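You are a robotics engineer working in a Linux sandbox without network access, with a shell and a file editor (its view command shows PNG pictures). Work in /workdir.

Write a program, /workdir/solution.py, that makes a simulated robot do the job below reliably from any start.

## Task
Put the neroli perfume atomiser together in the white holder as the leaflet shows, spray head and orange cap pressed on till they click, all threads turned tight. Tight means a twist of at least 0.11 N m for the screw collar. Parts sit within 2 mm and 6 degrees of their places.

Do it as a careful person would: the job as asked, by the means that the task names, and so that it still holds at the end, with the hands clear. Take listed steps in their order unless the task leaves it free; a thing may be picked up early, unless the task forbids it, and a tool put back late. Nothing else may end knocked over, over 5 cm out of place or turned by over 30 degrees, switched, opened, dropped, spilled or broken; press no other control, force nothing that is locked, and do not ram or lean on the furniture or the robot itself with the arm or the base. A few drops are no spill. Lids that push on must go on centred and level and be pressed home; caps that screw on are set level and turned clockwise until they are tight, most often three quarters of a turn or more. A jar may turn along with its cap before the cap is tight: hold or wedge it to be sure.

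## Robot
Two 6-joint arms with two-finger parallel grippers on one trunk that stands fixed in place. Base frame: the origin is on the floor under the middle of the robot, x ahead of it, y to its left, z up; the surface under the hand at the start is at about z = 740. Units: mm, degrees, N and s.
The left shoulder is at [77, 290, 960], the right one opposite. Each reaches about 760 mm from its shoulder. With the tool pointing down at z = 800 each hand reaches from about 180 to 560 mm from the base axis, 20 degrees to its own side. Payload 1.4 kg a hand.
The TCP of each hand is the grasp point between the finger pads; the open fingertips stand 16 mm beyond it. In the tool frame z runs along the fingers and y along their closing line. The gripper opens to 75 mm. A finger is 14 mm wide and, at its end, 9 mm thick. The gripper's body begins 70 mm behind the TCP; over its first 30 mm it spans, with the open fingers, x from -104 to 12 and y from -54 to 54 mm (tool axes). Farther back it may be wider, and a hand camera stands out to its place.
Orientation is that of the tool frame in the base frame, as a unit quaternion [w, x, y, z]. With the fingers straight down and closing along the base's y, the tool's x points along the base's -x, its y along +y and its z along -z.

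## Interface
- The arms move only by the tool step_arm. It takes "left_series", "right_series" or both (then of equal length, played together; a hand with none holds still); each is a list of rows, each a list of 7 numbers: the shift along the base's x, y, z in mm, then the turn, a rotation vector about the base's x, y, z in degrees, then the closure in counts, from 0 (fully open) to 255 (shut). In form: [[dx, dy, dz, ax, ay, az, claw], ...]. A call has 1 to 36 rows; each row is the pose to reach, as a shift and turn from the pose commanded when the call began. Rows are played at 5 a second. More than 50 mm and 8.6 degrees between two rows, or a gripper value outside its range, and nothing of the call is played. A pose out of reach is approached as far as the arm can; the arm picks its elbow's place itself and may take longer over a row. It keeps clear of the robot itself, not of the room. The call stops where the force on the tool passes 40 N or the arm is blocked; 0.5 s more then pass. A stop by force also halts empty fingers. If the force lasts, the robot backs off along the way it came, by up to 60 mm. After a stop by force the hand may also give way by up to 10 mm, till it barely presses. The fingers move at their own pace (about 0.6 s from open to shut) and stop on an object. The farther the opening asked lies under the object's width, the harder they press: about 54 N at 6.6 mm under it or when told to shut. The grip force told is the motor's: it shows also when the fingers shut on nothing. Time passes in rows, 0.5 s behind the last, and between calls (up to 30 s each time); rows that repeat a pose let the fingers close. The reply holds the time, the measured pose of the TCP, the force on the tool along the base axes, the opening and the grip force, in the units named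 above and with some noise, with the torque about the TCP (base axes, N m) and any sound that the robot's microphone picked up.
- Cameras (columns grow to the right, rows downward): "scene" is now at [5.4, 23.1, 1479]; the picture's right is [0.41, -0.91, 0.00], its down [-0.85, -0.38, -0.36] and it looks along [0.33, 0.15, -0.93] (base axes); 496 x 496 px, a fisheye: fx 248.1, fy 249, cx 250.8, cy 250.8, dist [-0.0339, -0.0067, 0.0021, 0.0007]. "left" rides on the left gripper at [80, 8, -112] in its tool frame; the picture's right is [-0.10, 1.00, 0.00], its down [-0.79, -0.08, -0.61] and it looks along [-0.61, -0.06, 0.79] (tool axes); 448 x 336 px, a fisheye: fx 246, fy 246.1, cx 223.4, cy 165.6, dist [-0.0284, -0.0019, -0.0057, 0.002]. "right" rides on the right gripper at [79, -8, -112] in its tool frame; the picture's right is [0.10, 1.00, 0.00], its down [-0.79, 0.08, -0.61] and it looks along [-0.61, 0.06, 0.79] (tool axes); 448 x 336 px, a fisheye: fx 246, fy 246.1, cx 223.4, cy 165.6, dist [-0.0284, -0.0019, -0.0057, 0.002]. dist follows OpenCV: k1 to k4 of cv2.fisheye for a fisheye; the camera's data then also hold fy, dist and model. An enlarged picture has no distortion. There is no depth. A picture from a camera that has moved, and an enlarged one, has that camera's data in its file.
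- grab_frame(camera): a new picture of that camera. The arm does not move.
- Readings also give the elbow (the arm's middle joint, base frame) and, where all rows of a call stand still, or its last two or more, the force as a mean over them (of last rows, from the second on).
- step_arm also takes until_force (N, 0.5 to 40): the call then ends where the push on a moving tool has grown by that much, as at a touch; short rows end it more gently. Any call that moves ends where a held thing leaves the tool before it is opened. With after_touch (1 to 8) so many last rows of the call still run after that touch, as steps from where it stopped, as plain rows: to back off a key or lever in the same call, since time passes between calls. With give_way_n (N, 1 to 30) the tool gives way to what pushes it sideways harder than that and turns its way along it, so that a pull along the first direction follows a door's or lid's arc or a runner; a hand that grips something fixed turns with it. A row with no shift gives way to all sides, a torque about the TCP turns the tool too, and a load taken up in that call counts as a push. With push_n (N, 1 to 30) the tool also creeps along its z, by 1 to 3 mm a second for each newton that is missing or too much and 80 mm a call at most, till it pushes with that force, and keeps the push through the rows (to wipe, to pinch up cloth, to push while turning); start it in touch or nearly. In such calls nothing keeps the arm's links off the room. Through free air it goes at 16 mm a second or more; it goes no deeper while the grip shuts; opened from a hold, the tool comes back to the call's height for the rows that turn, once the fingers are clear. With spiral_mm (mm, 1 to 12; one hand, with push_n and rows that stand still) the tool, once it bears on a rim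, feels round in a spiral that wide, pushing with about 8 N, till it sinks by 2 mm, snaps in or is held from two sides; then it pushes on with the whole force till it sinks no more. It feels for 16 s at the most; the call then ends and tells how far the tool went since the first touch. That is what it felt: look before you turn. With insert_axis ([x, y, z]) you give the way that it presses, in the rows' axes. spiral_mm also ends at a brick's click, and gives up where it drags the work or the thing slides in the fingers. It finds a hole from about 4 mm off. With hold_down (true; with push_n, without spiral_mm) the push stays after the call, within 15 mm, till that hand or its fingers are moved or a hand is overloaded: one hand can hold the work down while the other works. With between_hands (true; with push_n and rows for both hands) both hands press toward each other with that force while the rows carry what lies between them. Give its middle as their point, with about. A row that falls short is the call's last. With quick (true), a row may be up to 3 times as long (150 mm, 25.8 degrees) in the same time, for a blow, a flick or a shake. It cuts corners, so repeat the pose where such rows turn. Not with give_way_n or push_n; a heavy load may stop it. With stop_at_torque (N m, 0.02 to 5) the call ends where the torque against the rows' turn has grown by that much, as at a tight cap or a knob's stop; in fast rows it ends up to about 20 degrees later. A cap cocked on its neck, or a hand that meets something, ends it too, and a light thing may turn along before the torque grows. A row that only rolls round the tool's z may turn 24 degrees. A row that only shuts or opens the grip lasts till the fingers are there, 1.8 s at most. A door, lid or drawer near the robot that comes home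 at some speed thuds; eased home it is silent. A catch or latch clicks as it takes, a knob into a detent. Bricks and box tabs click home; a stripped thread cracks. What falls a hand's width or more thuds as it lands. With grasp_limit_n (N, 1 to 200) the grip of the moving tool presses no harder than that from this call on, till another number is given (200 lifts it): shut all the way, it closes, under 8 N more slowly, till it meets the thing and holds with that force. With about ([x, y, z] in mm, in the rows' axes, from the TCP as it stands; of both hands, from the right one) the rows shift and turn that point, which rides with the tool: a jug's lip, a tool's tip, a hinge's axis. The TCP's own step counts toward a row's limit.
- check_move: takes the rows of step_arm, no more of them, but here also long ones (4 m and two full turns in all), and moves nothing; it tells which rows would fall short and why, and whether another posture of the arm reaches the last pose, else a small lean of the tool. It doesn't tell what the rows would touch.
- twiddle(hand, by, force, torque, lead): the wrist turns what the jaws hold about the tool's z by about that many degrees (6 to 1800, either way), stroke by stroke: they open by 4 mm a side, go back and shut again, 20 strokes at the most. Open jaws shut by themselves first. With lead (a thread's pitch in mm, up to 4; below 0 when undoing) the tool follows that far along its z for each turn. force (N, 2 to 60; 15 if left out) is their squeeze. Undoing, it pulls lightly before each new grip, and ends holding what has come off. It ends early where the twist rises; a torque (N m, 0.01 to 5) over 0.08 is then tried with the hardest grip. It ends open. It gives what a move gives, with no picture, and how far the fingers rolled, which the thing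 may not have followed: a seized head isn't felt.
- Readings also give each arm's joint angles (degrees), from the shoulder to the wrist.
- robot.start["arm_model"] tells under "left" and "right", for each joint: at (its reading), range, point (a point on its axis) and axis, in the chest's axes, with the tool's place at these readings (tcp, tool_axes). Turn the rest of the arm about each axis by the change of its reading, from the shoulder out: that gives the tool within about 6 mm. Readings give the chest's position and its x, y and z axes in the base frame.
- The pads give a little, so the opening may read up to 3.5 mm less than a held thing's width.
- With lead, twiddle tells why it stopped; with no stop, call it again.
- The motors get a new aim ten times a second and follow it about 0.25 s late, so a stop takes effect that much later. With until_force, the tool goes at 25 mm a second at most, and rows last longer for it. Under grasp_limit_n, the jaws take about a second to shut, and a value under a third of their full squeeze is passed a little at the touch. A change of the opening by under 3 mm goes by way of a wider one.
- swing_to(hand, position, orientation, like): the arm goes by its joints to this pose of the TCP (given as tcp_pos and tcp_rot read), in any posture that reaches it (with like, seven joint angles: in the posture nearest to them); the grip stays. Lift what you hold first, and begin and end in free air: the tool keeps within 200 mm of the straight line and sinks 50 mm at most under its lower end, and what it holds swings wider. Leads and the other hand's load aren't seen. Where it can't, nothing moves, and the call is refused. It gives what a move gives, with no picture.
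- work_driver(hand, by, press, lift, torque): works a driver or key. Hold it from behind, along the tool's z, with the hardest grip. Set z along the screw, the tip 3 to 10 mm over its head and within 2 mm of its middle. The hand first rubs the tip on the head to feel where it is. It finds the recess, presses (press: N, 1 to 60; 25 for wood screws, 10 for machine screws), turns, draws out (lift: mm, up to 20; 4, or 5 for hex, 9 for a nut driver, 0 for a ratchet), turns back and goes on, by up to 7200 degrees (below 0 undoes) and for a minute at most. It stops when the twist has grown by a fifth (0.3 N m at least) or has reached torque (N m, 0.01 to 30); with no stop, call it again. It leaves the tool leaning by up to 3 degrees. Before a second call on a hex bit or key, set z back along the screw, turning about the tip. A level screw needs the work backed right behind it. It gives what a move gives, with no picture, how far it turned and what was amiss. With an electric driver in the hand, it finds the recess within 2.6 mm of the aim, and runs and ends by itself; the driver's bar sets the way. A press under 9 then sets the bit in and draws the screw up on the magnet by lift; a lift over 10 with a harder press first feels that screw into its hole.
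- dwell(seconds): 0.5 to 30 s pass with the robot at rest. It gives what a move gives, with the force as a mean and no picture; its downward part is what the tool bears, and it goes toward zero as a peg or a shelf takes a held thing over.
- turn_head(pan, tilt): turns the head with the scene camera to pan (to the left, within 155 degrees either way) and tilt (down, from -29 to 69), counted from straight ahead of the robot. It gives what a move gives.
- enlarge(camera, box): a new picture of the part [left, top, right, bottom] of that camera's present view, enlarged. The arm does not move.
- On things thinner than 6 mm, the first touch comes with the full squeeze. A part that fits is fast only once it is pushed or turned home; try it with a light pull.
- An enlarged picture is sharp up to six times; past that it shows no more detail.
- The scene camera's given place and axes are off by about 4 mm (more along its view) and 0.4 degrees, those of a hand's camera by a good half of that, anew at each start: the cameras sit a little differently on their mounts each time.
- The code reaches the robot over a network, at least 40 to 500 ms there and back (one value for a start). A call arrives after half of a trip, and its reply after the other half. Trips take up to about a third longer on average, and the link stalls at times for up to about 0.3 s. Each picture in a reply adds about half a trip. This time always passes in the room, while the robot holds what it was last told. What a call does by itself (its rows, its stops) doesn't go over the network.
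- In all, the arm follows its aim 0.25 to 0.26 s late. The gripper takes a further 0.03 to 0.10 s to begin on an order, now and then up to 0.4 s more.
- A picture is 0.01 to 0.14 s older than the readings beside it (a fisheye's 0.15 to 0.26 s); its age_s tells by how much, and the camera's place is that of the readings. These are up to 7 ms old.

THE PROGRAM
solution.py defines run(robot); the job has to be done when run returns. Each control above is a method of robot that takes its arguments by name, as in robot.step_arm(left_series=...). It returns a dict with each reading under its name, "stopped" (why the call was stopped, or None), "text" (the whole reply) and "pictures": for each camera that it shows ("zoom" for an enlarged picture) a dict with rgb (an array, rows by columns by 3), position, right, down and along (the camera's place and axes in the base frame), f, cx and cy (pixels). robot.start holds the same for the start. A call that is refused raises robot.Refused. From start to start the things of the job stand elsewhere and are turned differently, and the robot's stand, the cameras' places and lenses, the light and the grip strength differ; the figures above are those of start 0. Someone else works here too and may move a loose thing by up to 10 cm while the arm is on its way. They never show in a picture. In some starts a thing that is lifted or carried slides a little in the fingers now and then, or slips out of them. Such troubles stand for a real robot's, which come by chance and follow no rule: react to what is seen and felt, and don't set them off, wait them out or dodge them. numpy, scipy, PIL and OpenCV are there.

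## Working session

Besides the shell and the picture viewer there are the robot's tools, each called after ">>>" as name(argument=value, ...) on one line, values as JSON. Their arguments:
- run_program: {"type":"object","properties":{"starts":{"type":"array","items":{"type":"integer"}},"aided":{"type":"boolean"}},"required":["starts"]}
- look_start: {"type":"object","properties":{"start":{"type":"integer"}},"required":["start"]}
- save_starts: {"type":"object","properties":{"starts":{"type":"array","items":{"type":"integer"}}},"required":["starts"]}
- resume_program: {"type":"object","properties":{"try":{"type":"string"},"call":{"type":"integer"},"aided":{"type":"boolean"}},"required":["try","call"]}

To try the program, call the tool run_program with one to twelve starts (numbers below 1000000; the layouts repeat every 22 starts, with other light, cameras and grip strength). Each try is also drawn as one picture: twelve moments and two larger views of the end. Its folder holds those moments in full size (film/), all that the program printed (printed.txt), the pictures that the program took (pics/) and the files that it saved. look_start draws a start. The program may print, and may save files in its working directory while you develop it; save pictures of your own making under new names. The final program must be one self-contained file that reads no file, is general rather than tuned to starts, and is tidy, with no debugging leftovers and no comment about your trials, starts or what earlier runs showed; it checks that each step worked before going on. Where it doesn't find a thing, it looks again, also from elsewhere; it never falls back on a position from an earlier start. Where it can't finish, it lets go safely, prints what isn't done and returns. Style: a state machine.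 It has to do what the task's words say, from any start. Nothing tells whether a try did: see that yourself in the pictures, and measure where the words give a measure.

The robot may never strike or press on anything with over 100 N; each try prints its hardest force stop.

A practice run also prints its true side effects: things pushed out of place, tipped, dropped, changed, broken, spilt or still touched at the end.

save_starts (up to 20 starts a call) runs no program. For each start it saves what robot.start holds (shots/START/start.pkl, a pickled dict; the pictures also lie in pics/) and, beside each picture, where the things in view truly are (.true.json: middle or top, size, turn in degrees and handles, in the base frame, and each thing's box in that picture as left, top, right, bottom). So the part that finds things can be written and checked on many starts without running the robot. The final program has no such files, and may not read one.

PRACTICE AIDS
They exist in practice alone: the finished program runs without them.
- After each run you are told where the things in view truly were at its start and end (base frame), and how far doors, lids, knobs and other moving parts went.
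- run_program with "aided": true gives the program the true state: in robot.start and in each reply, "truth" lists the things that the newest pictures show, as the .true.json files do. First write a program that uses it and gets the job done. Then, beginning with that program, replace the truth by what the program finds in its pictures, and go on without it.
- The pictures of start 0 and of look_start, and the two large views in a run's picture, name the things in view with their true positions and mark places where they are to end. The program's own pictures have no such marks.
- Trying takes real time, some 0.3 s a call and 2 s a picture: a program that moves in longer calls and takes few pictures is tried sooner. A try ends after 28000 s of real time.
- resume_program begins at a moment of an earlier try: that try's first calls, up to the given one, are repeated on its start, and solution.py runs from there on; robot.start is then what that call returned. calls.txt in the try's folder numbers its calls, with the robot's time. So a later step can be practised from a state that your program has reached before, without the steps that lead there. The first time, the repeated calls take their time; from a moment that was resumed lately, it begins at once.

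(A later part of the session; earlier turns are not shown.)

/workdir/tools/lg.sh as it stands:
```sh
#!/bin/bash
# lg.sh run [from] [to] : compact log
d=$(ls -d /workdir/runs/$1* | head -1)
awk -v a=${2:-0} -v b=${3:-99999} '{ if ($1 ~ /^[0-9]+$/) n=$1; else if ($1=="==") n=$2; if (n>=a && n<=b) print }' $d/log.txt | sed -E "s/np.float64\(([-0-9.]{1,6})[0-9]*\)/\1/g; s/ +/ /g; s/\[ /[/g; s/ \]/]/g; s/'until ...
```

```bash
cd /workdir && sed -n 330,660p src/h_job.py; cat src/i_run.py
```

```text
        self.take_up(self.nearest_hand(target))
        self.travel(self.planner().search_pose(self.hand, target, (50, -50)[(count + count // 4) % 2]), within=15)
        for camera in (self.hand, self.lookout):
            overview = camera.overview()
            if part is PUMP and STAND not in self.places:
                self.find_among(STAND, camera, overview)
            if self.find_among(part, camera, overview):
                self.unmap(part)
                return "plan"
        return "search"

    def inspect(self):
        """Look whether the part has come to sit on the work."""
        self.take_up(self.hand or self.nearest_hand(self.places[HOLDER][:3, 3]))
        self.travel(self.planner().view_of_work(self.hand), within=10)
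        self.places[self.part] = raised(self.places[HOLDER], self.part.seat + 2)
        return "verify"

    def plan(self):
        """Choose how to take the part; first make room for that, if there is too little."""
        self.in_the_way = None
        part, place, planner = self.part, self.places[self.part], self.planner()
        before = self.attempt("reach", 18)
        self.choice = planner.best(place)
        log('plan', self.choice and (self.choice.cost, self.choice.hand.side, *self.choice[2:]), 'tilt', tilt_of(place))
        cost = self.choice.cost if self.choice else 1000
        clearings = [(plan.cost + gain, thing, plan) for thing, gain in self.movable().items() if cost > gain + 9 and before < 5
                     for plan in self.clearing_plans(thing, planner.outlook(place) - gain)]
        if clearings:
            _, self.in_the_way, self.choice = min(clearings, key=lambda clearing: clearing[0])
            log('clearing', self.in_the_way.name, self.choice.cost, self.choice.hand.side, *self.choice[2:])
            if self.in_the_way is STAND and self.pump_in_stand:
                del self.places[PUMP]
        elif cost > 30 and not self.on_work(place) and np.ptp(part.levels(place)) < 60 and (lies(place) or part is not CAP):
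            shove = min(planner.shoves(place), key=lambda plan: plan.cost, default=None)
            log('shove', shove and (shove.cost, shove.hand.side, shove.grip), planner.pick_cost(place))
            if shove and shove.cost + 8 < planner.pick_cost(place):
                self.choice = shove
        if self.choice is None or self.choice.cost > 260:
            raise Hopeless(f"no hand can take the {self.part.name} where it is")
        self.take_up(self.choice.hand)
        return "approach"

    def approach(self):
        """Come over the part, and measure it from high up and from close by."""
        hand, part, grip, planned = self.hand, self.part, self.choice.grip, self.places[self.part]
        self.travel(view_pose(hand.side, tool_for(part, planned, grip)), within=10)
        if part in self.fallen and not self.on_work(planned) and not (part is PUMP and stands(planned)):
            if not self.find(part, hand, [(carry(planned, part.middle), 1.2)]):
                self.miss(f"what was taken for the {part.name} is something else")
        for unsure in (8, 2):
            expected = self.places[part]
            level = not lies(expected) and not self.on_work(expected)
            rise, lean = (0.3, 0.1) if level else (unsure / 3, unsure / 2)
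            doubt = doubt_of(expected, unsure, unsure, rise, lean, lean, unsure)
            place = hand.look_at(part, self.places, doubt, enough=40 * (unsure < 8))
            if place is None:
                self.miss(f"the {part.name} isn't where it was seen")
            if level and stands(place) and stands(expected):
                place = upright((*place[:2, 3], expected[2, 3]), facing(place))
                if part is PUMP and STAND in self.places:
                    self.places[STAND][:2, 3] = place[:2, 3]
            self.places[part] = place
            tool = tool_for(part, place, grip)
            if max(angle_between(place[:3, 2], planned[:3, 2]), *gap_between(tool, tool_for(part, planned, grip))) > 25:
                self.unmap(part)
                return "plan"
            hover = raised(tool, part.levels(place)[1] + 10 - tool[2, 3] - tips_level(tool[:3, :3]))
            if unsure == 8:
                hand.open(opening_for(part, place, grip))
                self.travel(hover, within=2.5)
        hand.reach(hover, within=2.5)
        return "shove" if isinstance(grip, Shove) else "grasp"

    def shove(self):
        """Push the part out of a tight spot."""
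        hand, part, place, shove = self.hand, self.part, self.places[self.part], self.choice.grip
        start, way = tool_behind(part, place, shove), way_of(place, shove)
        if self.attempt("shove", 12):
            hand.shunned.append(start)
        hand.lower(start)
        if hand.tool[2, 3] > start[2, 3] + 4:
            raise Trouble(f"the fingers met something beside the {part.name}")
        for length in np.linspace(0, shove.length + 5, 6)[1:]:
            if hand.move(pose(length * way) @ start, pace=4, push=0, until_force=10)["stopped"]:
                break
        hand.move(pose(-6 * way) @ hand.tool, pace=4, push=0)
        self.views.pop(part, None)
        self.lose(part, carry(place, part.middle) + length * way)
        self.withdraw()
        return "survey"

    def grasp(self):
        hand, part, place = self.hand, self.part, self.places[self.part]
        goal = tool_for(part, place, self.choice.grip)
        narrowest, widest = grip_widths(part, place, goal)
        hand.lower(goal)
        log('at grasp', twist_of(inverse(goal) @ hand.tool))
        if hand.tool[2, 3] > goal[2, 3] + max(4, 0.5 * part.pad_depth):
            raise Trouble(f"the fingers met something beside the {part.name}")
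        self.views.pop(part, None)
        hand.shut(part.squeeze)
        if not narrowest - 3.5 < hand.width < widest + 1.6:
            if self.on_work(place):
                self.miss(f"the {part.name} isn't on the work")
            raise Trouble(f"the fingers didn't close on the {part.name}")
        self.lookalikes[part] = self.backdrop.lookalikes(part)
        hand.held, hand.grip, hand.held_width = part, inverse(hand.tool) @ place, hand.width
        hand.clicked = self.fastened = self.fastened and self.on_work(place) and part not in (FLASK, PUMP)
        hand.grip[1, 3] -= carry(hand.grip, part.middle)[1]
        if self.on_work(place):
            return "judge"
        hand.lift(14 - part.span[0] * stands(place))
        self.see_held()
        return "carry" if self.choice.spot is None else "set_down"

    def set_down(self):
        """Put the part on the chosen spot of the table."""
        hand, part, choice = self.hand, self.part, self.choice
        self.travel(raised(set_down_pose(part, hand.grip, choice.yaw, choice.lean, choice.spot), 25))
        hand.look_at_held(self.places)
        hand.lower(raised(set_down_pose(part, hand.grip, choice.yaw, choice.lean, choice.spot), -6), step=4)
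        self.places[part] = hand.tool @ hand.grip
        if part is not STAND:
            self.fallen[part] = carry(self.places[part], part.middle)
        log('set down', part.levels(self.places[part]), tilt_of(self.places[part]))
        self.let_go()
        return "finish" if self.retreats else "survey"

    def carry(self):
        self.travel(self.aligned(self.part.clear + 12))
        self.see_work()
        return "insert"

    def insert(self):
        """Lower the part onto the work; each new try aims a little differently."""
        hand, part = self.hand, self.part
        before = self.attempt("insert", 26)
        if before % 9 == 8 and part is not PUMP:
            return "put_aside"
        shift = turn(Z * (self.choice.yaw + 144 * before))[:2, 0] * 0.2 * (before % 9)
        above = self.aligned(part.entry + 4, shift)
        if hand.tool[2, 3] > above[2, 3] + 10:
            hand.reach(self.aligned(part.clear + 5), within=2, pace=10, tries=3)
            hand.lower(above)
        hand.reach(above, within=1.2, pace=10, tries=3)
        self.see_work()
        log('hover', twist_of(inverse(self.places[HOLDER]) @ hand.tool @ hand.grip))
        hand.reach(self.aligned(part.entry + 2.5, shift), within=0.9, pace=10)
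        hand.lower(self.aligned(part.seat - 0.5, shift), step=3.5, urge=1.5)
        hand.stay(push=1)
        return "judge"

    def judge(self):
        """See whether the held part has entered its fit."""
        part = self.part
        off, height = self.see_work()
        log('inserted', off, twist_of(inverse(self.places[HOLDER]) @ self.hand.tool @ self.hand.grip), 'pump', twist_of(inverse(self.places[HOLDER]) @ self.places.get(PUMP, np.eye(4)))[:2])
        play = (1.8 if part in (PUMP, HEAD) else 4) + 0.2 * (self.attempts[part, "insert"] + self.attempts[part, "centre"])
        if not self.hand.clicked and (height > part.caught or off > play):
            in_neck = part is PUMP and height < part.caught and off < 5
            return "centre" if in_neck and self.attempt("centre", 26) % 3 < 2 else "back_off"
        self.places[part], self.fastened = raised(self.places[HOLDER], height), part in (FLASK, PUMP)
        return {COLLAR: "screw", HEAD: "press", CAP: "press"}.get(part, "release")

    def centre(self):
        """Ease the pump, which has entered the flask, to the middle of the neck."""
        hand = self.hand
        hand.stay(push=0)
        hand.reach(self.aligned(PUMP.seat + 2.5), within=0.9, pace=10, tries=3)
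        hand.lower(self.aligned(PUMP.seat - 0.5), step=3.5, urge=1.5)
        hand.stay(push=1)
        return "judge"

    def back_off(self):
        """Lift the part straight off the work, for another try."""
        hand, part = self.hand, self.part
        place = (hand.tool @ hand.grip)[:3, 3]
        height = part.clear if np.linalg.norm(place[:2] - self.axis) > 5 else part.entry
        hand.stay(push=0)
        hand.lift(max(self.places[HOLDER][2, 3] + height + 5 - place[2], 4))
        return "insert"

    def screw(self):
        """Turn the collar, stroke by stroke, till it is down on its seat and the twist has risen."""
        hand, place, now_lean = self.hand, self.places[COLLAR], self.choice.lean
        hand.held = None
        clearance = self.clearance(*self.fitted, COLLAR)
        lean, yaws = plan_strokes(hand, place, clearance)
        if len(yaws) < 3:
            raise Hopeless("there is no room to turn the collar")
        log('strokes', lean, yaws[0], yaws[-1])
        now = stroke_yaws(hand, place, now_lean, self.choice.yaw, clearance) or [self.choice.yaw]
        for _ in range(6 + 300 // len(yaws)):
            twist = self.stroke(now)
            hand.open(40)
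            height = self.see_fitted()
            log('stroke', twist, height, self.robot.truth.get('screw collar', {}).get('yaw'), self.robot.truth.get('screw collar', {}).get('centre'))
            if twist and height is not None and height < COLLAR.seat + 1.2:
                print(f"The collar is tight at {twist:.2f} N m.")
                self.fastened = True
                return "release"
            yaw = heading(hand.tool[:3, 1]) - 90
            back = wrap(yaws[0] - yaw - 60) + 60
            shares = np.linspace(0, 1, int(np.hypot(back, lean - now_lean) / 7) + 3)[1:]
            hand.follow([tool_on(COLLAR, place, yaw + back * share, now_lean + (lean - now_lean) * share) for share in shares])
            now_lean, now = lean, yaws
            hand.reach(tool_on(COLLAR, place, yaws[0], lean), within=2, tries=2)
            hand.shut(COLLAR.squeeze)
            if abs(hand.width - COLLAR.grip_width) > 4:
                raise Trouble("the fingers didn't close on the collar")
        raise Trouble("the collar doesn't get tight")

    def press(self):
        """Push harder, step by step, till the part clicks."""
        hand, start = self.hand, self.hand.reading
        for push in (7, 11, 15, 19, 23):
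            if hand.clicked or np.linalg.norm((hand.reading - start)[:2, 3]) > 2 + push / 4:
                break
            if hand.play([start] * 5, push=push)["stopped"]:
                break
        hand.stay(push=1)
        log('pressed', push, hand.clicked)
        if not hand.clicked:
            return "pull"
        print(f"The {self.part.name} has clicked.")
        self.fastened = True
        return "release"

    def pull(self):
        """No click was heard; the part is fast all the same if a light pull brings the flask along."""
        hand, start = self.hand, self.hand.tool
        hand.stay(push=0)
        hand.lift(11)
        self.see_holder()
        flask = hand.look_at(FLASK, self.places, variances(0.7, 0.7, 6, 1, 1, 1))
        log('pulled', None if flask is None else flask[2, 3] - self.places[FLASK][2, 3], hand.tool[2, 3] - start[2, 3])
        if flask is None or flask[2, 3] < self.places[FLASK][2, 3] + 4:
            return "back_off"
        hand.clicked = True
        hand.lower(start, step=4)
        self.fastened = self.see_work()[1] < self.part.seat + 2.6
        return "release"

    def release(self):
        if self.fastened and self.part in (HEAD, CAP):
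            self.places[self.part] = raised(self.places[HOLDER], self.part.seat)
        self.let_go()
        return "verify"

    def verify(self):
        """With the fingers clear, see that the part sits on its seat."""
        part = self.part
        height = self.see_fitted()
        log('placed', part.name, height)
        if height is None:
            self.lose(part, self.places[part][:3, 3])
            return "survey"
        if not self.fastened or (height > part.seat + 2.6 and part not in (HEAD, CAP)):
            return "plan"
        self.todo.pop(0)
        self.fastened = False
        for hand in self.hands:
            hand.shunned.clear()
        return "survey" if self.todo else "finish"

    def regain(self):
        """Get clear after a trouble, and go on from what can be seen and felt."""
        hand, part = self.hand, self.part
        self.attempt("recover", 14)
        if hand is None:
            return "survey" if HOLDER in self.places else "start"
        hand.shunned.append(hand.tool)
        if hand.holding and not hand.clicked:
            hand.stay(push=0)
            hand.lift(30)
            if self.attempt("carry", 6) == 0 or part in (PUMP, STAND):
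                return "carry" if self.choice.spot is None else "set_down"
            return "put_aside"
        self.fastened |= hand.holding
        lost, point = hand.held is not None, hand.tool[:3, 3]
        if lost:
            self.lose(part, point)
        elif hand.width < 70 and part is not STAND:
            self.fallen[part] = point
        self.withdraw()
        return "inspect" if lost and not self.in_the_way and np.linalg.norm(point[:2] - self.axis) < 35 else "survey"

    def put_aside(self):
        """Choose a bare spot of the table for the held part."""
        hand, planner = self.hand, self.planner()
        lean = self.choice.grip.lean
        options = list(planner.set_downs(hand, hand.grip, hand.width + 2 * SPARE, lean))
        if not options:
            raise Hopeless(f"there is no room to put the {self.part.name} down")
        _, yaw, spot = min(options, key=lambda option: option[0])
        self.choice = self.choice._replace(yaw=yaw, lean=lean, spot=spot)
        return "set_down"

    def give_up(self):
        """Set down what is held, on a bare spot or else right where it is, and let go."""
        hand = self.hand
        self.retreats += 1
        if hand is None or self.retreats > 3:
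            return "report"
        if hand.holding and not hand.clicked:
            if self.retreats == 1 and not self.on_work(hand.tool @ hand.grip):
                return "put_aside"
            hand.lower(raised(hand.tool, TABLE_Z - hand.tool[2, 3]))
        self.withdraw()
        return "finish"

    def finish(self):
        self.park()
        return "report"

    def report(self):
        if self.todo:
            print("Not done: still to be fitted are the " + ", the ".join(part.name for part in self.todo) + ".")
        else:
            print("Done: the atomiser is put together.")


def run(robot):
    job, state = Job(robot), "start"
    while state:
        try:
            state = getattr(job, state)()
        except Exception as trouble:
            print(f"{state}: {trouble}")
            state = "give_up" if job.retreats or isinstance(trouble, Hopeless) or not job.todo else "regain"
```

```bash
cd /workdir && cat src/f_hand.py
```

```text
# ---------------------------------------------------------------- a hand: where it truly is, its moves, its camera

class Trouble(Exception):
    """A step did not come out as it should."""


class Hopeless(Exception):
    """The job can't be finished."""


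def claw_for(width):
    return float(np.clip(255 * (1 - width / 75), 0, 255))


def sweep(side, start, end, shares):
    """Poses on a way that sweeps round the arm's base and keeps the wrist's roll inside its range."""
    base = arm_base(side)
    parts = []
    for tool in (start, end):
        bearing = heading(tool[:3, 3] - base)
        yaw = wrap(heading(tool[:3, 1]) - 90 - bearing)
        parts.append((np.r_[turn(-Z * bearing) @ (tool[:3, 3] - base), bearing, yaw], turn(-Z * (bearing + yaw)) @ tool[:3, :3]))
    (first, first_rest), (last, last_rest) = parts
    rest = turn_vector(last_rest @ first_rest.T)
    poses = []
    for share in shares:
        *place, bearing, yaw = first + share * (last - first)
        poses.append(pose(base + turn(Z * bearing) @ place, turn(Z * (bearing + yaw)) @ turn(share * rest) @ first_rest))
    return poses


def way_between(side, start, end, shares):
    """Poses on the sweep from one pose to another; if that leaves the arm's reach, on the way that turns the joints evenly."""
    if gap_between(start, end)[1] > 15:
        first, *between, last = (posture(side, tool) for tool in sweep(side, start, end, np.linspace(0, 1, 9)))
        if min(first.room, last.room) > -2 and min(step.room for step in between) < min(3, first.room, last.room):
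            return [with_joints_turned(side, start, share * (last.angles - first.angles)) for share in shares]
    return sweep(side, start, end, shares)


def gap_between(a, b):
    """Distance (mm) and angle (degrees) between two poses."""
    return np.linalg.norm(a[:3, 3] - b[:3, 3]), np.linalg.norm(turn_vector(a[:3, :3] @ b[:3, :3].T))


class Hand:
    """One arm. A Kalman filter, fed by its camera, tracks how far the tool lies from its readings."""

    # Joint offsets, shift and turn of the arm's base, shift and turn of the tool, and errors that come and go.
    SIGMAS = np.r_[[1.3] * 3, [2.2] * 3, 9, 9, 3, 0.4, 0.4, 0.8, [1.5] * 3, [0.4] * 3, [1.2] * 3, [0.3] * 3]
    # What is added to the last of these when a picture shows that the tool has jumped in its play.
    SLACK = variances(*[0] * 18, 2.5, 2.5, 2.5, 0.4, 0.4, 0.4)
    # By how many degrees each joint trails its command.
    FRICTION = np.array([0.17, 0.32, 0.24, 0.2, 0.1, 0.12])
    # The torque (N m) that a joint gives for each degree it trails.
    STIFFNESS = np.radians([80, 80, 80, 10, 10, 10])

    def __init__(self, robot, side):
        self.robot, self.side = robot, side
        self.errors, self.spread = np.zeros(24), variances(*self.SIGMAS)
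        self.reading = self.held = self.grip = self.held_width = None
        self.clicked = False
        self.note(robot.start)
        self.command, self.claw, self.push = self.reading, 0.0, 0.0
        self.sag, self.drag = np.zeros(6), np.zeros(6)
        self.lens = Picture(robot.start["pictures"][side])
        self.given_mount = self.mount = inverse(self.reading) @ self.lens.pose
        self.anchored = self.saw_holder = False
        self.shunned = []

    @property
    def holding(self):
        return self.held is not None and self.grip_force > 2 and abs(self.width - self.held_width) < 2.5

    def note(self, reply):
        w, x, y, z = reply[self.side + "_tcp_rot"]
        self.moved_to(pose(reply[self.side + "_tcp_pos"], Rotation.from_quat([x, y, z, w]).as_matrix()))
        self.width, self.grip_force = reply[self.side + "_width"], reply[self.side + "_grip_force"]
        self.force = np.array(reply[self.side + "_contact_force"], float)
        self.torque = np.array(reply[self.side + "_torque"], float)
        self.clicked |= any(sound in reply.get("text", "") for sound in ("heard: snap", "heard: click"))
        return reply

    def moved_to(self, reading):
        if self.reading is not None:
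            distance, angle = gap_between(reading, self.reading)
            keep = np.r_[np.ones(18), np.full(6, np.exp(-(distance + 3 * angle) / 120))]
            self.errors = keep * self.errors
            self.spread = self.spread * np.outer(keep, keep) + np.diag((1 - keep ** 2) * self.SIGMAS ** 2)
        self.reading = reading

    def effects(self, reading):
        """The shift and turn of the tool, in the base's axes, that each error causes."""
        lever = adjoint(pose(reading[:3, 3] - arm_base(self.side)))
        return np.c_[joint_effects(self.side, reading), lever, np.kron(np.eye(2), reading[:3, :3]), np.eye(6)]

    @property
    def tool(self):
        error = self.effects(self.reading) @ self.errors
        return pose(self.reading[:3, 3] + error[:3], turn(error[3:]) @ self.reading[:3, :3])

    def reading_at(self, tool):
        reading = tool
        for _ in range(3):
            error = self.effects(reading) @ self.errors
            reading = pose(tool[:3, 3] - error[:3], turn(-error[3:]) @ tool[:3, :3])
        return reading

    def step(self, rows, **options):
        return self.note(self.robot.step_arm(**{self.side + "_series": np.array(rows).tolist()}, **options))

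    def play(self, readings, push=None, **options):
        """Go through these poses, given as the readings would tell them.

        Each joint's command leads by its sag, its friction and what makes the tool push down by so many newtons.
        Without a push the hand is in free air, and its sag is learnt from where it comes to rest.
        """
        start, last, commands = self.command, self.reading, []
        pushes = np.interp(np.arange(len(readings)), [-1, min(3, len(readings) - 1)], [self.push, push or 0])
        for goal, self.push in zip(readings, pushes):
            joints = joint_effects(self.side, goal)
            share = np.clip(joint_turns(joints, last, goal) / 0.2, -1, 1)
            self.drag, last = self.drag + np.abs(share) * (np.sign(share) * self.FRICTION - self.drag), goal
            load = -self.push * np.degrees(joints[2]) / 1000 / self.STIFFNESS
            self.command = with_joints_turned(self.side, goal, self.sag + self.drag + load)
            commands.append(self.command)
        distance, angle = gap_between(start, commands[0])
        commands[:0] = way_between(self.side, start, commands[0], np.linspace(0, 1, int(max(distance / 40, angle / 7)) + 2)[1:-1])
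        try:
            reply = self.step([[*(command[:3, 3] - start[:3, 3]), *turn_vector(command[:3, :3] @ start[:3, :3].T), self.claw]
                               for command in commands], **options)
        except self.robot.Refused as refusal:
            self.command = start
            raise Trouble(f"a move was refused: {refusal}") from refusal
        pressing = push is None and self.force[2] > 4 and (self.reading - last)[2, 3] > 2
        halted = reply["stopped"] or "out of reach" in reply["text"]
        astray = push is None and not halted and gap_between(self.reading, last)[0] > 30
        if "commanded pose is now the measured one" in reply["text"]:
            self.command, self.push, self.drag = self.reading, 0.0, np.zeros(6)
        elif halted or (astray and not pressing):
            self.command, self.push, self.drag = with_joints_turned(self.side, self.reading, self.sag), 0.0, np.zeros(6)
        elif push is None and not pressing:
            lag = self.drag + joint_turns(joints, self.reading, last)
            self.drag = np.clip(lag, -self.FRICTION, self.FRICTION)
            sag = self.sag + 0.7 * (lag - self.drag)
            self.sag = np.clip(sag, -2, 2)
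            self.command = with_joints_turned(self.side, self.command, self.sag - sag)
        if pressing or astray:
            raise Trouble(f"the {self.side} hand met something on its way")
        if self.held and not self.holding:
            raise Trouble(f"the {self.held.name} slipped in the fingers")
        return reply

    def follow(self, tools, **options):
        return self.play([self.reading_at(tool) for tool in tools], **options)

    def stay(self, push=None, **options):
        return self.play([self.reading] * (2 + int(abs(self.push - (push or 0)) / 3)), push, **options)

    def move(self, goal, pace=40.0, **options):
        """Move smoothly to a true pose, by at most pace mm a row."""
        end = self.reading_at(goal)
        probe = way_between(self.side, self.reading, end, np.linspace(0, 1, 7))
        steps = np.array([gap_between(a, b) for a, b in zip(probe, probe[1:])]).max(axis=0) * 6
        count = int(1.5 * max(steps[0] / pace, steps[1] / 7.0)) + 1
        shares = np.arange(1, count + 1) / count
        readings = way_between(self.side, self.reading, end, shares ** 2 * (3 - 2 * shares))
        reply = self.play(readings[:24], **options)
        return reply if reply["stopped"] or count <= 24 else self.move(goal, pace, **options)

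    def reach(self, goal, within=3.0, pace=40.0, tries=4):
        """Move through free air till the tool is so near the goal; its height counts half, and a degree as 1.5 mm."""
        for _ in range(tries):
            miss = np.linalg.norm((goal[:3, 3] - self.tool[:3, 3]) * (1, 1, 0.5))
            if max(miss, 1.5 * gap_between(goal, self.tool)[1]) < within:
                return
            reply = self.move(goal, pace)
            if reply["stopped"]:
                raise Trouble(f"the {self.side} hand was stopped on its way")
        distance, angle = gap_between(goal, self.tool)
        if max(distance, 2 * angle) > within + 30:
            raise Trouble(f"the {self.side} hand doesn't get to its place")

    def lower(self, goal, step=6.0, urge=0.0):
        """Go straight down to the goal in short steps that take out sideways errors; a stall is urged with so many N."""
        stalls = 0
        for _ in range(int((self.tool[2, 3] - goal[2, 3]) / step) + 9):
            above = self.tool[2, 3] - goal[2, 3]
            if above < 1.2:
                break
            reply = self.move(raised(goal, max(0, above - step)), pace=6, push=urge * stalls, until_force=12)
            stalls = stalls + 1 if above - (self.tool[2, 3] - goal[2, 3]) < 0.25 * min(step, above) else 0
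            if reply["stopped"] or stalls > 1:
                break

    def lift(self, height):
        """Go straight up, slowly at first."""
        start = self.tool
        for _ in range(int(height / 20) + 5):
            done = self.tool[2, 3] - start[2, 3]
            if done > height - 2:
                break
            self.move(way_up(self.side, start, min(height, done + (10 if done < 5 else 24)))[1], pace=8)

    def open(self, width):
        self.held = None
        if self.push:
            self.stay(push=0)
        self.claw = claw_for(width)
        self.step([[0] * 6 + [self.claw]] * 3)

    def shut(self, squeeze):
        self.claw = claw_for(0)
        for _ in range(4):
            self.step([[0] * 6 + [self.claw]] * 3, grasp_limit_n=squeeze)
            if self.grip_force > 0.5 * squeeze:
                break

    def picture(self, points, margin):
        """An enlarged picture around these points of the camera's frame, or None if they are out of view."""
        pixels = self.lens.project(points)
        size = np.array([self.lens.width, self.lens.height])
        spare = margin * self.lens.focal[0] / np.linalg.norm(points, axis=1).min()
        low, high = np.maximum(pixels.min(axis=0) - spare, 0), np.minimum(pixels.max(axis=0) + spare, size)
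        if (high - low).min() < 12:
            return None
        half = np.clip((high - low).max() / 2, 40, size.min() / 2)
        middle = np.clip((low + high) / 2, half, size - half)
        box = [int(value) for value in (*(middle - half), *(middle + half))]
        picture = Picture(self.robot.enlarge(camera=self.side, box=box)["pictures"]["zoom"])
        self.moved_to(picture.pose @ inverse(self.given_mount))
        return picture

    def close_up(self, point, radius):
        """An enlarged picture round a point of the base frame, with the camera's true pose."""
        picture = self.picture(carry(inverse(self.tool @ self.mount), [point]), radius)
        if picture is not None:
            picture.pose = self.tool @ self.mount
        return picture

    def overview(self):
        pictures = [self.picture(np.array([(side, -0.7, 1), (0, 0.3, 1)]), 0) for side in (-1, 1)]
        for picture in pictures:
            picture.pose = self.tool @ self.mount
        return Survey(pictures)

    def calibrate(self):
        """Find the camera's true place on the hand from the outline of the open fingers."""
        outline, given = finger_outline(self.width), inverse(self.given_mount)
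        picture = self.picture(carry(given, np.array(outline.lines).reshape(-1, 3)), 3)
        frames = [given @ pose(depth * unit(self.given_mount[:3, 3])) for depth in (-6, -3, 0, 3, 6)]
        spread = adjoint(given) @ variances(2.5, 2.5, 2.5, 0.3, 0.3, 0.3) @ adjoint(given).T
        fits = [fit_shape([picture], outline, frame, near(given, spread), reaches=(5, 3, 2, 2))
                for frame in search_shape(picture, outline, frames, 8, count=2)]
        best = max(fits, key=lambda fit: fit.support)
        if best.support > 0.5:
            self.mount = inverse(best.frame)

    def blockers(self, places, thing):
        """All that may hide the thing from the camera."""
        from_tool = inverse(self.mount)
        from_base = inverse(self.tool @ self.mount)
        found = [(FINGER_SOLIDS[sign], from_tool @ pose(Y * sign * self.width / 2), 1.0) for sign in (-1, 1)]
        found.append((PALM, from_tool, 0.0))
        found += [(other.shape, from_base @ place, 0.8) for other, place in places.items() if other not in (thing, self.held)]
        if self.held not in (None, thing):
            found.append((self.held.shape, from_tool @ self.grip, 1.0))
        return found

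    def learn(self, slope, before, change, information):
        """Update the filter from a fit that moved a thing by change, whose covariance was before."""
        gain = self.spread @ slope.T @ np.linalg.inv(before)
        after = np.linalg.inv(np.linalg.inv(before) + information)
        self.errors = self.errors + gain @ change
        self.spread = self.spread - gain @ (before - after) @ gain.T

    def look_at(self, thing, places, doubt, picture=None, least=0.45, enough=0):
        """Fit a thing that stands near its known place, with that covariance; its place, or None if it isn't seen.

        If not enough points of its edges can be in view, the known place stands.
        """
        def expected():
            slope = -adjoint(pose(-self.tool[:3, 3]) @ places[thing]) @ self.effects(self.reading)
            before = slope @ self.spread @ slope.T + doubt
            return inverse(self.tool @ self.mount) @ places[thing], slope, before
        frame, slope, before = expected()
        window = float(np.clip(3 * np.sqrt(np.linalg.eigvalsh(before[:3, :3]).max()), 4, 55))
        picture = picture or self.picture(carry(frame, thing.corners()), window)
        if picture is None:
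            return None
        frame, slope, before = expected()
        blockers = self.blockers(places, thing)
        if len(visible_edges(picture, thing.shape, frame, blockers)[0]) < enough:
            return places[thing]
        fit = best_fit(picture, thing, frame, before, window, blockers)
        if fit.support < 0.62:
            wider = before + slope @ self.SLACK @ slope.T
            other = best_fit(picture, thing, frame, wider, window + 4, blockers)
            if other.support > fit.support + 0.15:
                fit, before, self.spread = other, wider, self.spread + self.SLACK
        if fit.support < least:
            return None
        self.learn(slope, before, twist_of(inverse(frame) @ fit.frame), fit.information)
        return self.tool @ self.mount @ fit.frame

    def look_at_held(self, places, picture=None):
        """Measure how the held thing sits in the fingers, where it may have slid; whether it is there, or else hidden."""
        frame = inverse(self.mount) @ self.grip
        spread = adjoint(self.grip) @ variances(2.5, 0.8, 3, 1.2, 4, 1.2) @ adjoint(self.grip).T
        fits = []
        for scale in (1, 3):
            picture = picture or self.picture(carry(frame, self.held.corners()), 6 * scale)
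            fits.append(best_fit(picture, self.held, frame, spread * scale ** 2, 7 * scale, self.blockers(places, self.held)))
            best, picture = max(fits, key=lambda fit: fit.support), None
            if best.count < 12:
                return True
            if best.support > 0.55:
                break
        if best.support > 0.45:
            self.grip = self.mount @ best.frame
        return best.support > 0.45


def best_fit(picture, thing, frame, spread, window, blockers):
    """Search for the thing around a pose with this covariance and fit it there; more widely if that goes badly."""
    prior, fits = near(frame, spread), []
    usual = 0.9 * len(visible_edges(picture, thing.shape, frame, blockers)[0]) + 1
    shows = np.array([1, 1, bool(thing.period)])
    sizes, axes = np.linalg.eigh(spread[3:, 3:] * np.outer(shows, shows))
    for sigmas, count, reaches in ((2.5, 3, (6, 4, 3, 2, 2)), (4.5, 6, (12, 8, 5, 3, 2, 2))):
        steps = int(min(sigmas * np.sqrt(sizes[-1]), 90) / 3)
        frames = [frame @ about(thing.middle, turn(3 * step * axes[:, -1])) for step in range(-steps, steps + 1)]
        starts = [frame] + search_shape(picture, thing.shape, frames, window, blockers, count=count, blur=2.5)
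        fits += [fit_shape([picture], thing.shape, start, prior, blockers, reaches) for start in starts]
        best = max(fits, key=lambda fit: fit.support * min(1, fit.count / usual) ** 0.5 - 0.005 * np.square(prior(fit.frame)).sum())
        if best.support > 0.62:
            break
    return best
```

```bash
cd /workdir && tools/lg.sh 036_start222 162 175 | cut -c1-260; echo ......; tools/lg.sh 036_start222 286 308 | cut -c1-260
```

```text
 162 r 3x[0. 0. 0. 0. 0. 0. 0.] -> [191.9 -454.5 1021.1] F[-0.4 -0.4 -0.9] T[-0.02, 0.02, 0.02] w74.9 g0.0
== 162 approach collar t=502 rss=320 cpu=36
 163 r 24x[339.2 340. -116.5 -13.2 -40. 53.4 0.] -> [529.1 -115.7 904.1] F[-3.2 -1.4 0.3] T[0.0, 0.02, 0.06] w74.9 g0.1
 164 r 2x[1.4 41. -7.3 0.3 -2.4 3.4 0.] -> [531.6 -75.1 897.8] F[-0.3 0.6 0.9] T[-0.01, 0.02, 0.0] w74.9 g0.1
 165 fit collar s=0.80 n=253 d=[0.8 0.5 -0.2 -0. 0. 0.] sig=[8.2 8.3 1.8 0.4 0.4 8.] f=1062 dist=342
 166 r 3x[0. 0. 0. 0. 0. 0. 129.2] -> [531.8 -75.1 897.3] F[-0.7 0. 0.] T[-0.02, 0.02, -0.01] w37.2 g0.0
 167 r 6x[142.8 25.8 -14. -0.2 0.3 -0.1 129.2] -> [674.7 -46.9 885.7] F[-3.7 -1. -0.1] T[0.04, 0.02, -0.05] w37.2 g0.1
 168 r 2x[10.8 6.9 -24.6 -0.1 -0.2 0.3 129.2] -> [685.4 -41.1 859.4] F[-0.5 -0.9 -0.3] T[-0.02, 0.01, -0.01] w37.2 g0.1
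 169 r 3x[-0.8 -0.2 -75.4 -0. 0.2 -0.2 129.2] -> [685.9 -40.5 787.7] F[3.2 2. 0.5] T[0.01, 0.05, 0.05] w37.2 g0.0
 170 fit collar s=0.74 n=668 d=[-0.5 -4.2 1.2 -0.1 -0.1 -0.] sig=[2.9 3. 1.7 0.4 0.4 2.] f=1253 dist=155
 171 r 1x[1.5 -6. 6.6 0. -0.7 -0. 129.2] -> [685.1 -44.9 783.9] F[0.4 0.7 0.2] T[-0.11, 0.1, -0.06] w37.2 g0.1
== 171 grasp collar t=528 rss=320 cpu=37
 172 r 2x[-0.7 -0.3 -13.1 0.1 0.3 -0.2 129.2] {uf: 12} -> [686.9 -44.3 783.3] F[0.4 -0.5 0.5] T[0.01, 0.04, 0.01] w37.2 g0.1
 173 r 2x[-0.3 -0.1 -1.1 -0. 0.1 0. 129.2] {uf: 12} -> [687.8 -43.7 783.] F[-2.8 -1.2 2.] T[-0.12, 0.11, 0.01] w37.2 g0.1
at grasp [-12.8 0.8 -6.4 -0.2 -1. 0.]
TROUBLE the fingers met something beside the collar
== 173 regain collar t=532 rss=320 cpu=37
 174 r 3x[0. 0. 0. 0. 0. 0. 128.5] -> [687.9 -43.6 783.4] F[-0.8 0.5 0.4] T[-0.07, 0.04, -0.05] w37.2 g0.0
 175 r 2x[3.9 1.9 23.2 0.5 -1.3 0.1 128.5] -> [687.5 -46.5 790.2] F[4.3 3. -1.2] T[0.01, 0.01, -0.02] w37.2 g0.0
......
== 287 plan collar t=937 rss=333 cpu=101
plan (159.92, 'right', Grip(yaw=0, lean=51, shallow=False, hold=0), 34.99, 42.0, array([460., -20.])) tilt 0.0
shove None 159.22
 288 r 3x[0. 0. 0. 0. 0. 0. 0.] -> [185. -449.1 1021.2] F[-0.3 0. -1.3] T[0.0, 0.0, 0.0] w75.1 g0.1
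== 288 approach collar t=971 rss=333 cpu=117
 289 r 24x[343.3 327.8 -111.9 -16.3 -35.2 40.5 0.] -> [525.4 -122.8 909.8] F[0.1 -0.4 -0.8] T[0.0, 0.0, 0.0] w75.1 g0.1
 290 r 4x[1.3 82.1 -15.5 -0.2 -4.4 4.7 0.] -> [527.8 -40.6 892.9] F[-0.1 -1.3 1.3] T[0.0, 0.0, 0.02] w75.1 g0.1
 291 locate collar at [699. -43.7] -> (array([697.9, -42.1, 746.5]), 0, 0) 0.79 ([691.0, -45.0, 748.0], -154.0, 0)
 291 likeliest of 2 in 2 views (array([697.9, -42.1, 746.5]), 0, 0)
 292 fit collar s=0.81 n=259 d=[0.9 -0.2 -0.6 0. 0.1 -0.] sig=[8.2 8.2 1.6 0.4 0.3 8.] f=1073 dist=340
 293 r 3x[0. 0. 0. 0. 0. 0. 129.2] -> [529.8 -39.2 895.] F[-0.8 0.5 0.8] T[-0.01, 0.01, 0.0] w36.9 g0.0
 294 r 6x[135.3 -13.2 -24.3 -0.4 0.2 -0.1 129.2] -> [663.5 -49.8 871.8] F[-2.7 -1.5 -0.3] T[0.01, -0.01, -0.01] w36.9 g0.1
 295 r 4x[23.2 8.7 -83.7 0.1 -0.1 0.1 129.2] -> [688.7 -41.7 789.7] F[-4.7 -1.5 0.3] T[0.01, -0.04, 0.02] w36.9 g0.0
 296 r 1x[-3.8 1.5 -2.2 -0.5 0.5 0.1 129.2] -> [682.5 -42.5 781.1] F[-4.7 -2.6 1.] T[0.01, -0.02, 0.01] w36.9 g0.0
 297 r 1x[4.2 0.8 7.6 0.5 -1.1 -0.1 129.2] -> [687. -41.3 786.7] F[0.2 0.4 -0.3] T[0.01, -0.01, -0.02] w36.9 g0.1
 298 fit collar s=0.74 n=675 d=[-1.1 -0.8 1.5 0. -0.1 0.] sig=[2.5 2.5 1.3 0.3 0.3 2.] f=1257 dist=153
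 299 r 1x[-2.5 -0.8 1.1 0.1 0.2 0. 129.2] -> [684.9 -42.7 786.7] F[2. 0.4 -0.2] T[0.0, -0.01, 0.01] w36.9 g0.2
== 299 grasp collar t=1002 rss=333 cpu=119
 300 r 2x[-1.8 -0.6 -13.8 -0.2 0.6 0.1 129.2] {uf: 12} -> [684.9 -42.7 783.4] F[2.4 1.9 -0.2] T[-0.02, 0.02, -0.05] w36.9 g0.1
 301 r 2x[1.3 0.7 -0.9 0.2 -0.3 -0. 129.2] {uf: 12} -> [684.9 -42. 780.4] F[-1.1 -0.8 -0.1] T[-0.02, -0.03, -0.03] w36.9 g0.2
 302 r 2x[0.3 -0.7 -3.1 -0. 0. -0.1 129.2] {uf: 12} -> [685.6 -42. 779.1] F[0.3 0.3 -0.1] T[-0.02, 0.02, 0.0] w36.9 g0.2
 303 r 2x[0.1 -0.1 -1.3 0. 0. -0. 129.2] {uf: 12} -> [685.9 -42.9 775.1] F[-4.6 -2.6 1.4] T[-0.01, -0.01, -0.06] w36.9 g0.0
 304 r 2x[-0.1 0.4 -3.8 0. -0. 0. 129.2] {uf: 12} -> [686.2 -41.5 772.9] F[-4.5 -1.3 0.4] T[-0.02, -0.01, 0.0] w36.9 g0.0
 305 r 2x[-1.2 -1. -2.4 -0.1 0.3 -0. 129.2] {uf: 12} -> [685.7 -42.5 768.3] F[-2.7 -1.7 0.6] T[0.0, 0.06, 0.0] w36.9 g0.1
at grasp [0.1 -0.2 1.2 0. -0.5 0.2]
 306 r 3x[0. 0. 0. 0. 0. 0. 255.] {'grasp_limit_n': 28} -> [685.8 -42.3 770.] F[1.7 1. 1.5] T[0.02, 0.05, 0.0] w22.3 g24.8
 307 r 3x[-8.6 -3.1 18.1 0.2 -0.9 -0. 255.] -> [676.2 -45.5 784.2] F[3. 1.7 -0.3] T[-0.04, 0.02, -0.02] w22.3 g24.1
 308 fit collar s=0.68 n=626 d=[-0.2 0. -0.5 -0.1 0.1 -0.] sig=[3.2 0.9 2.7 1.2 4. 1.2] f=1322 dist=150
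== 308 set_down collar t=1022 rss=333 cpu=119
```

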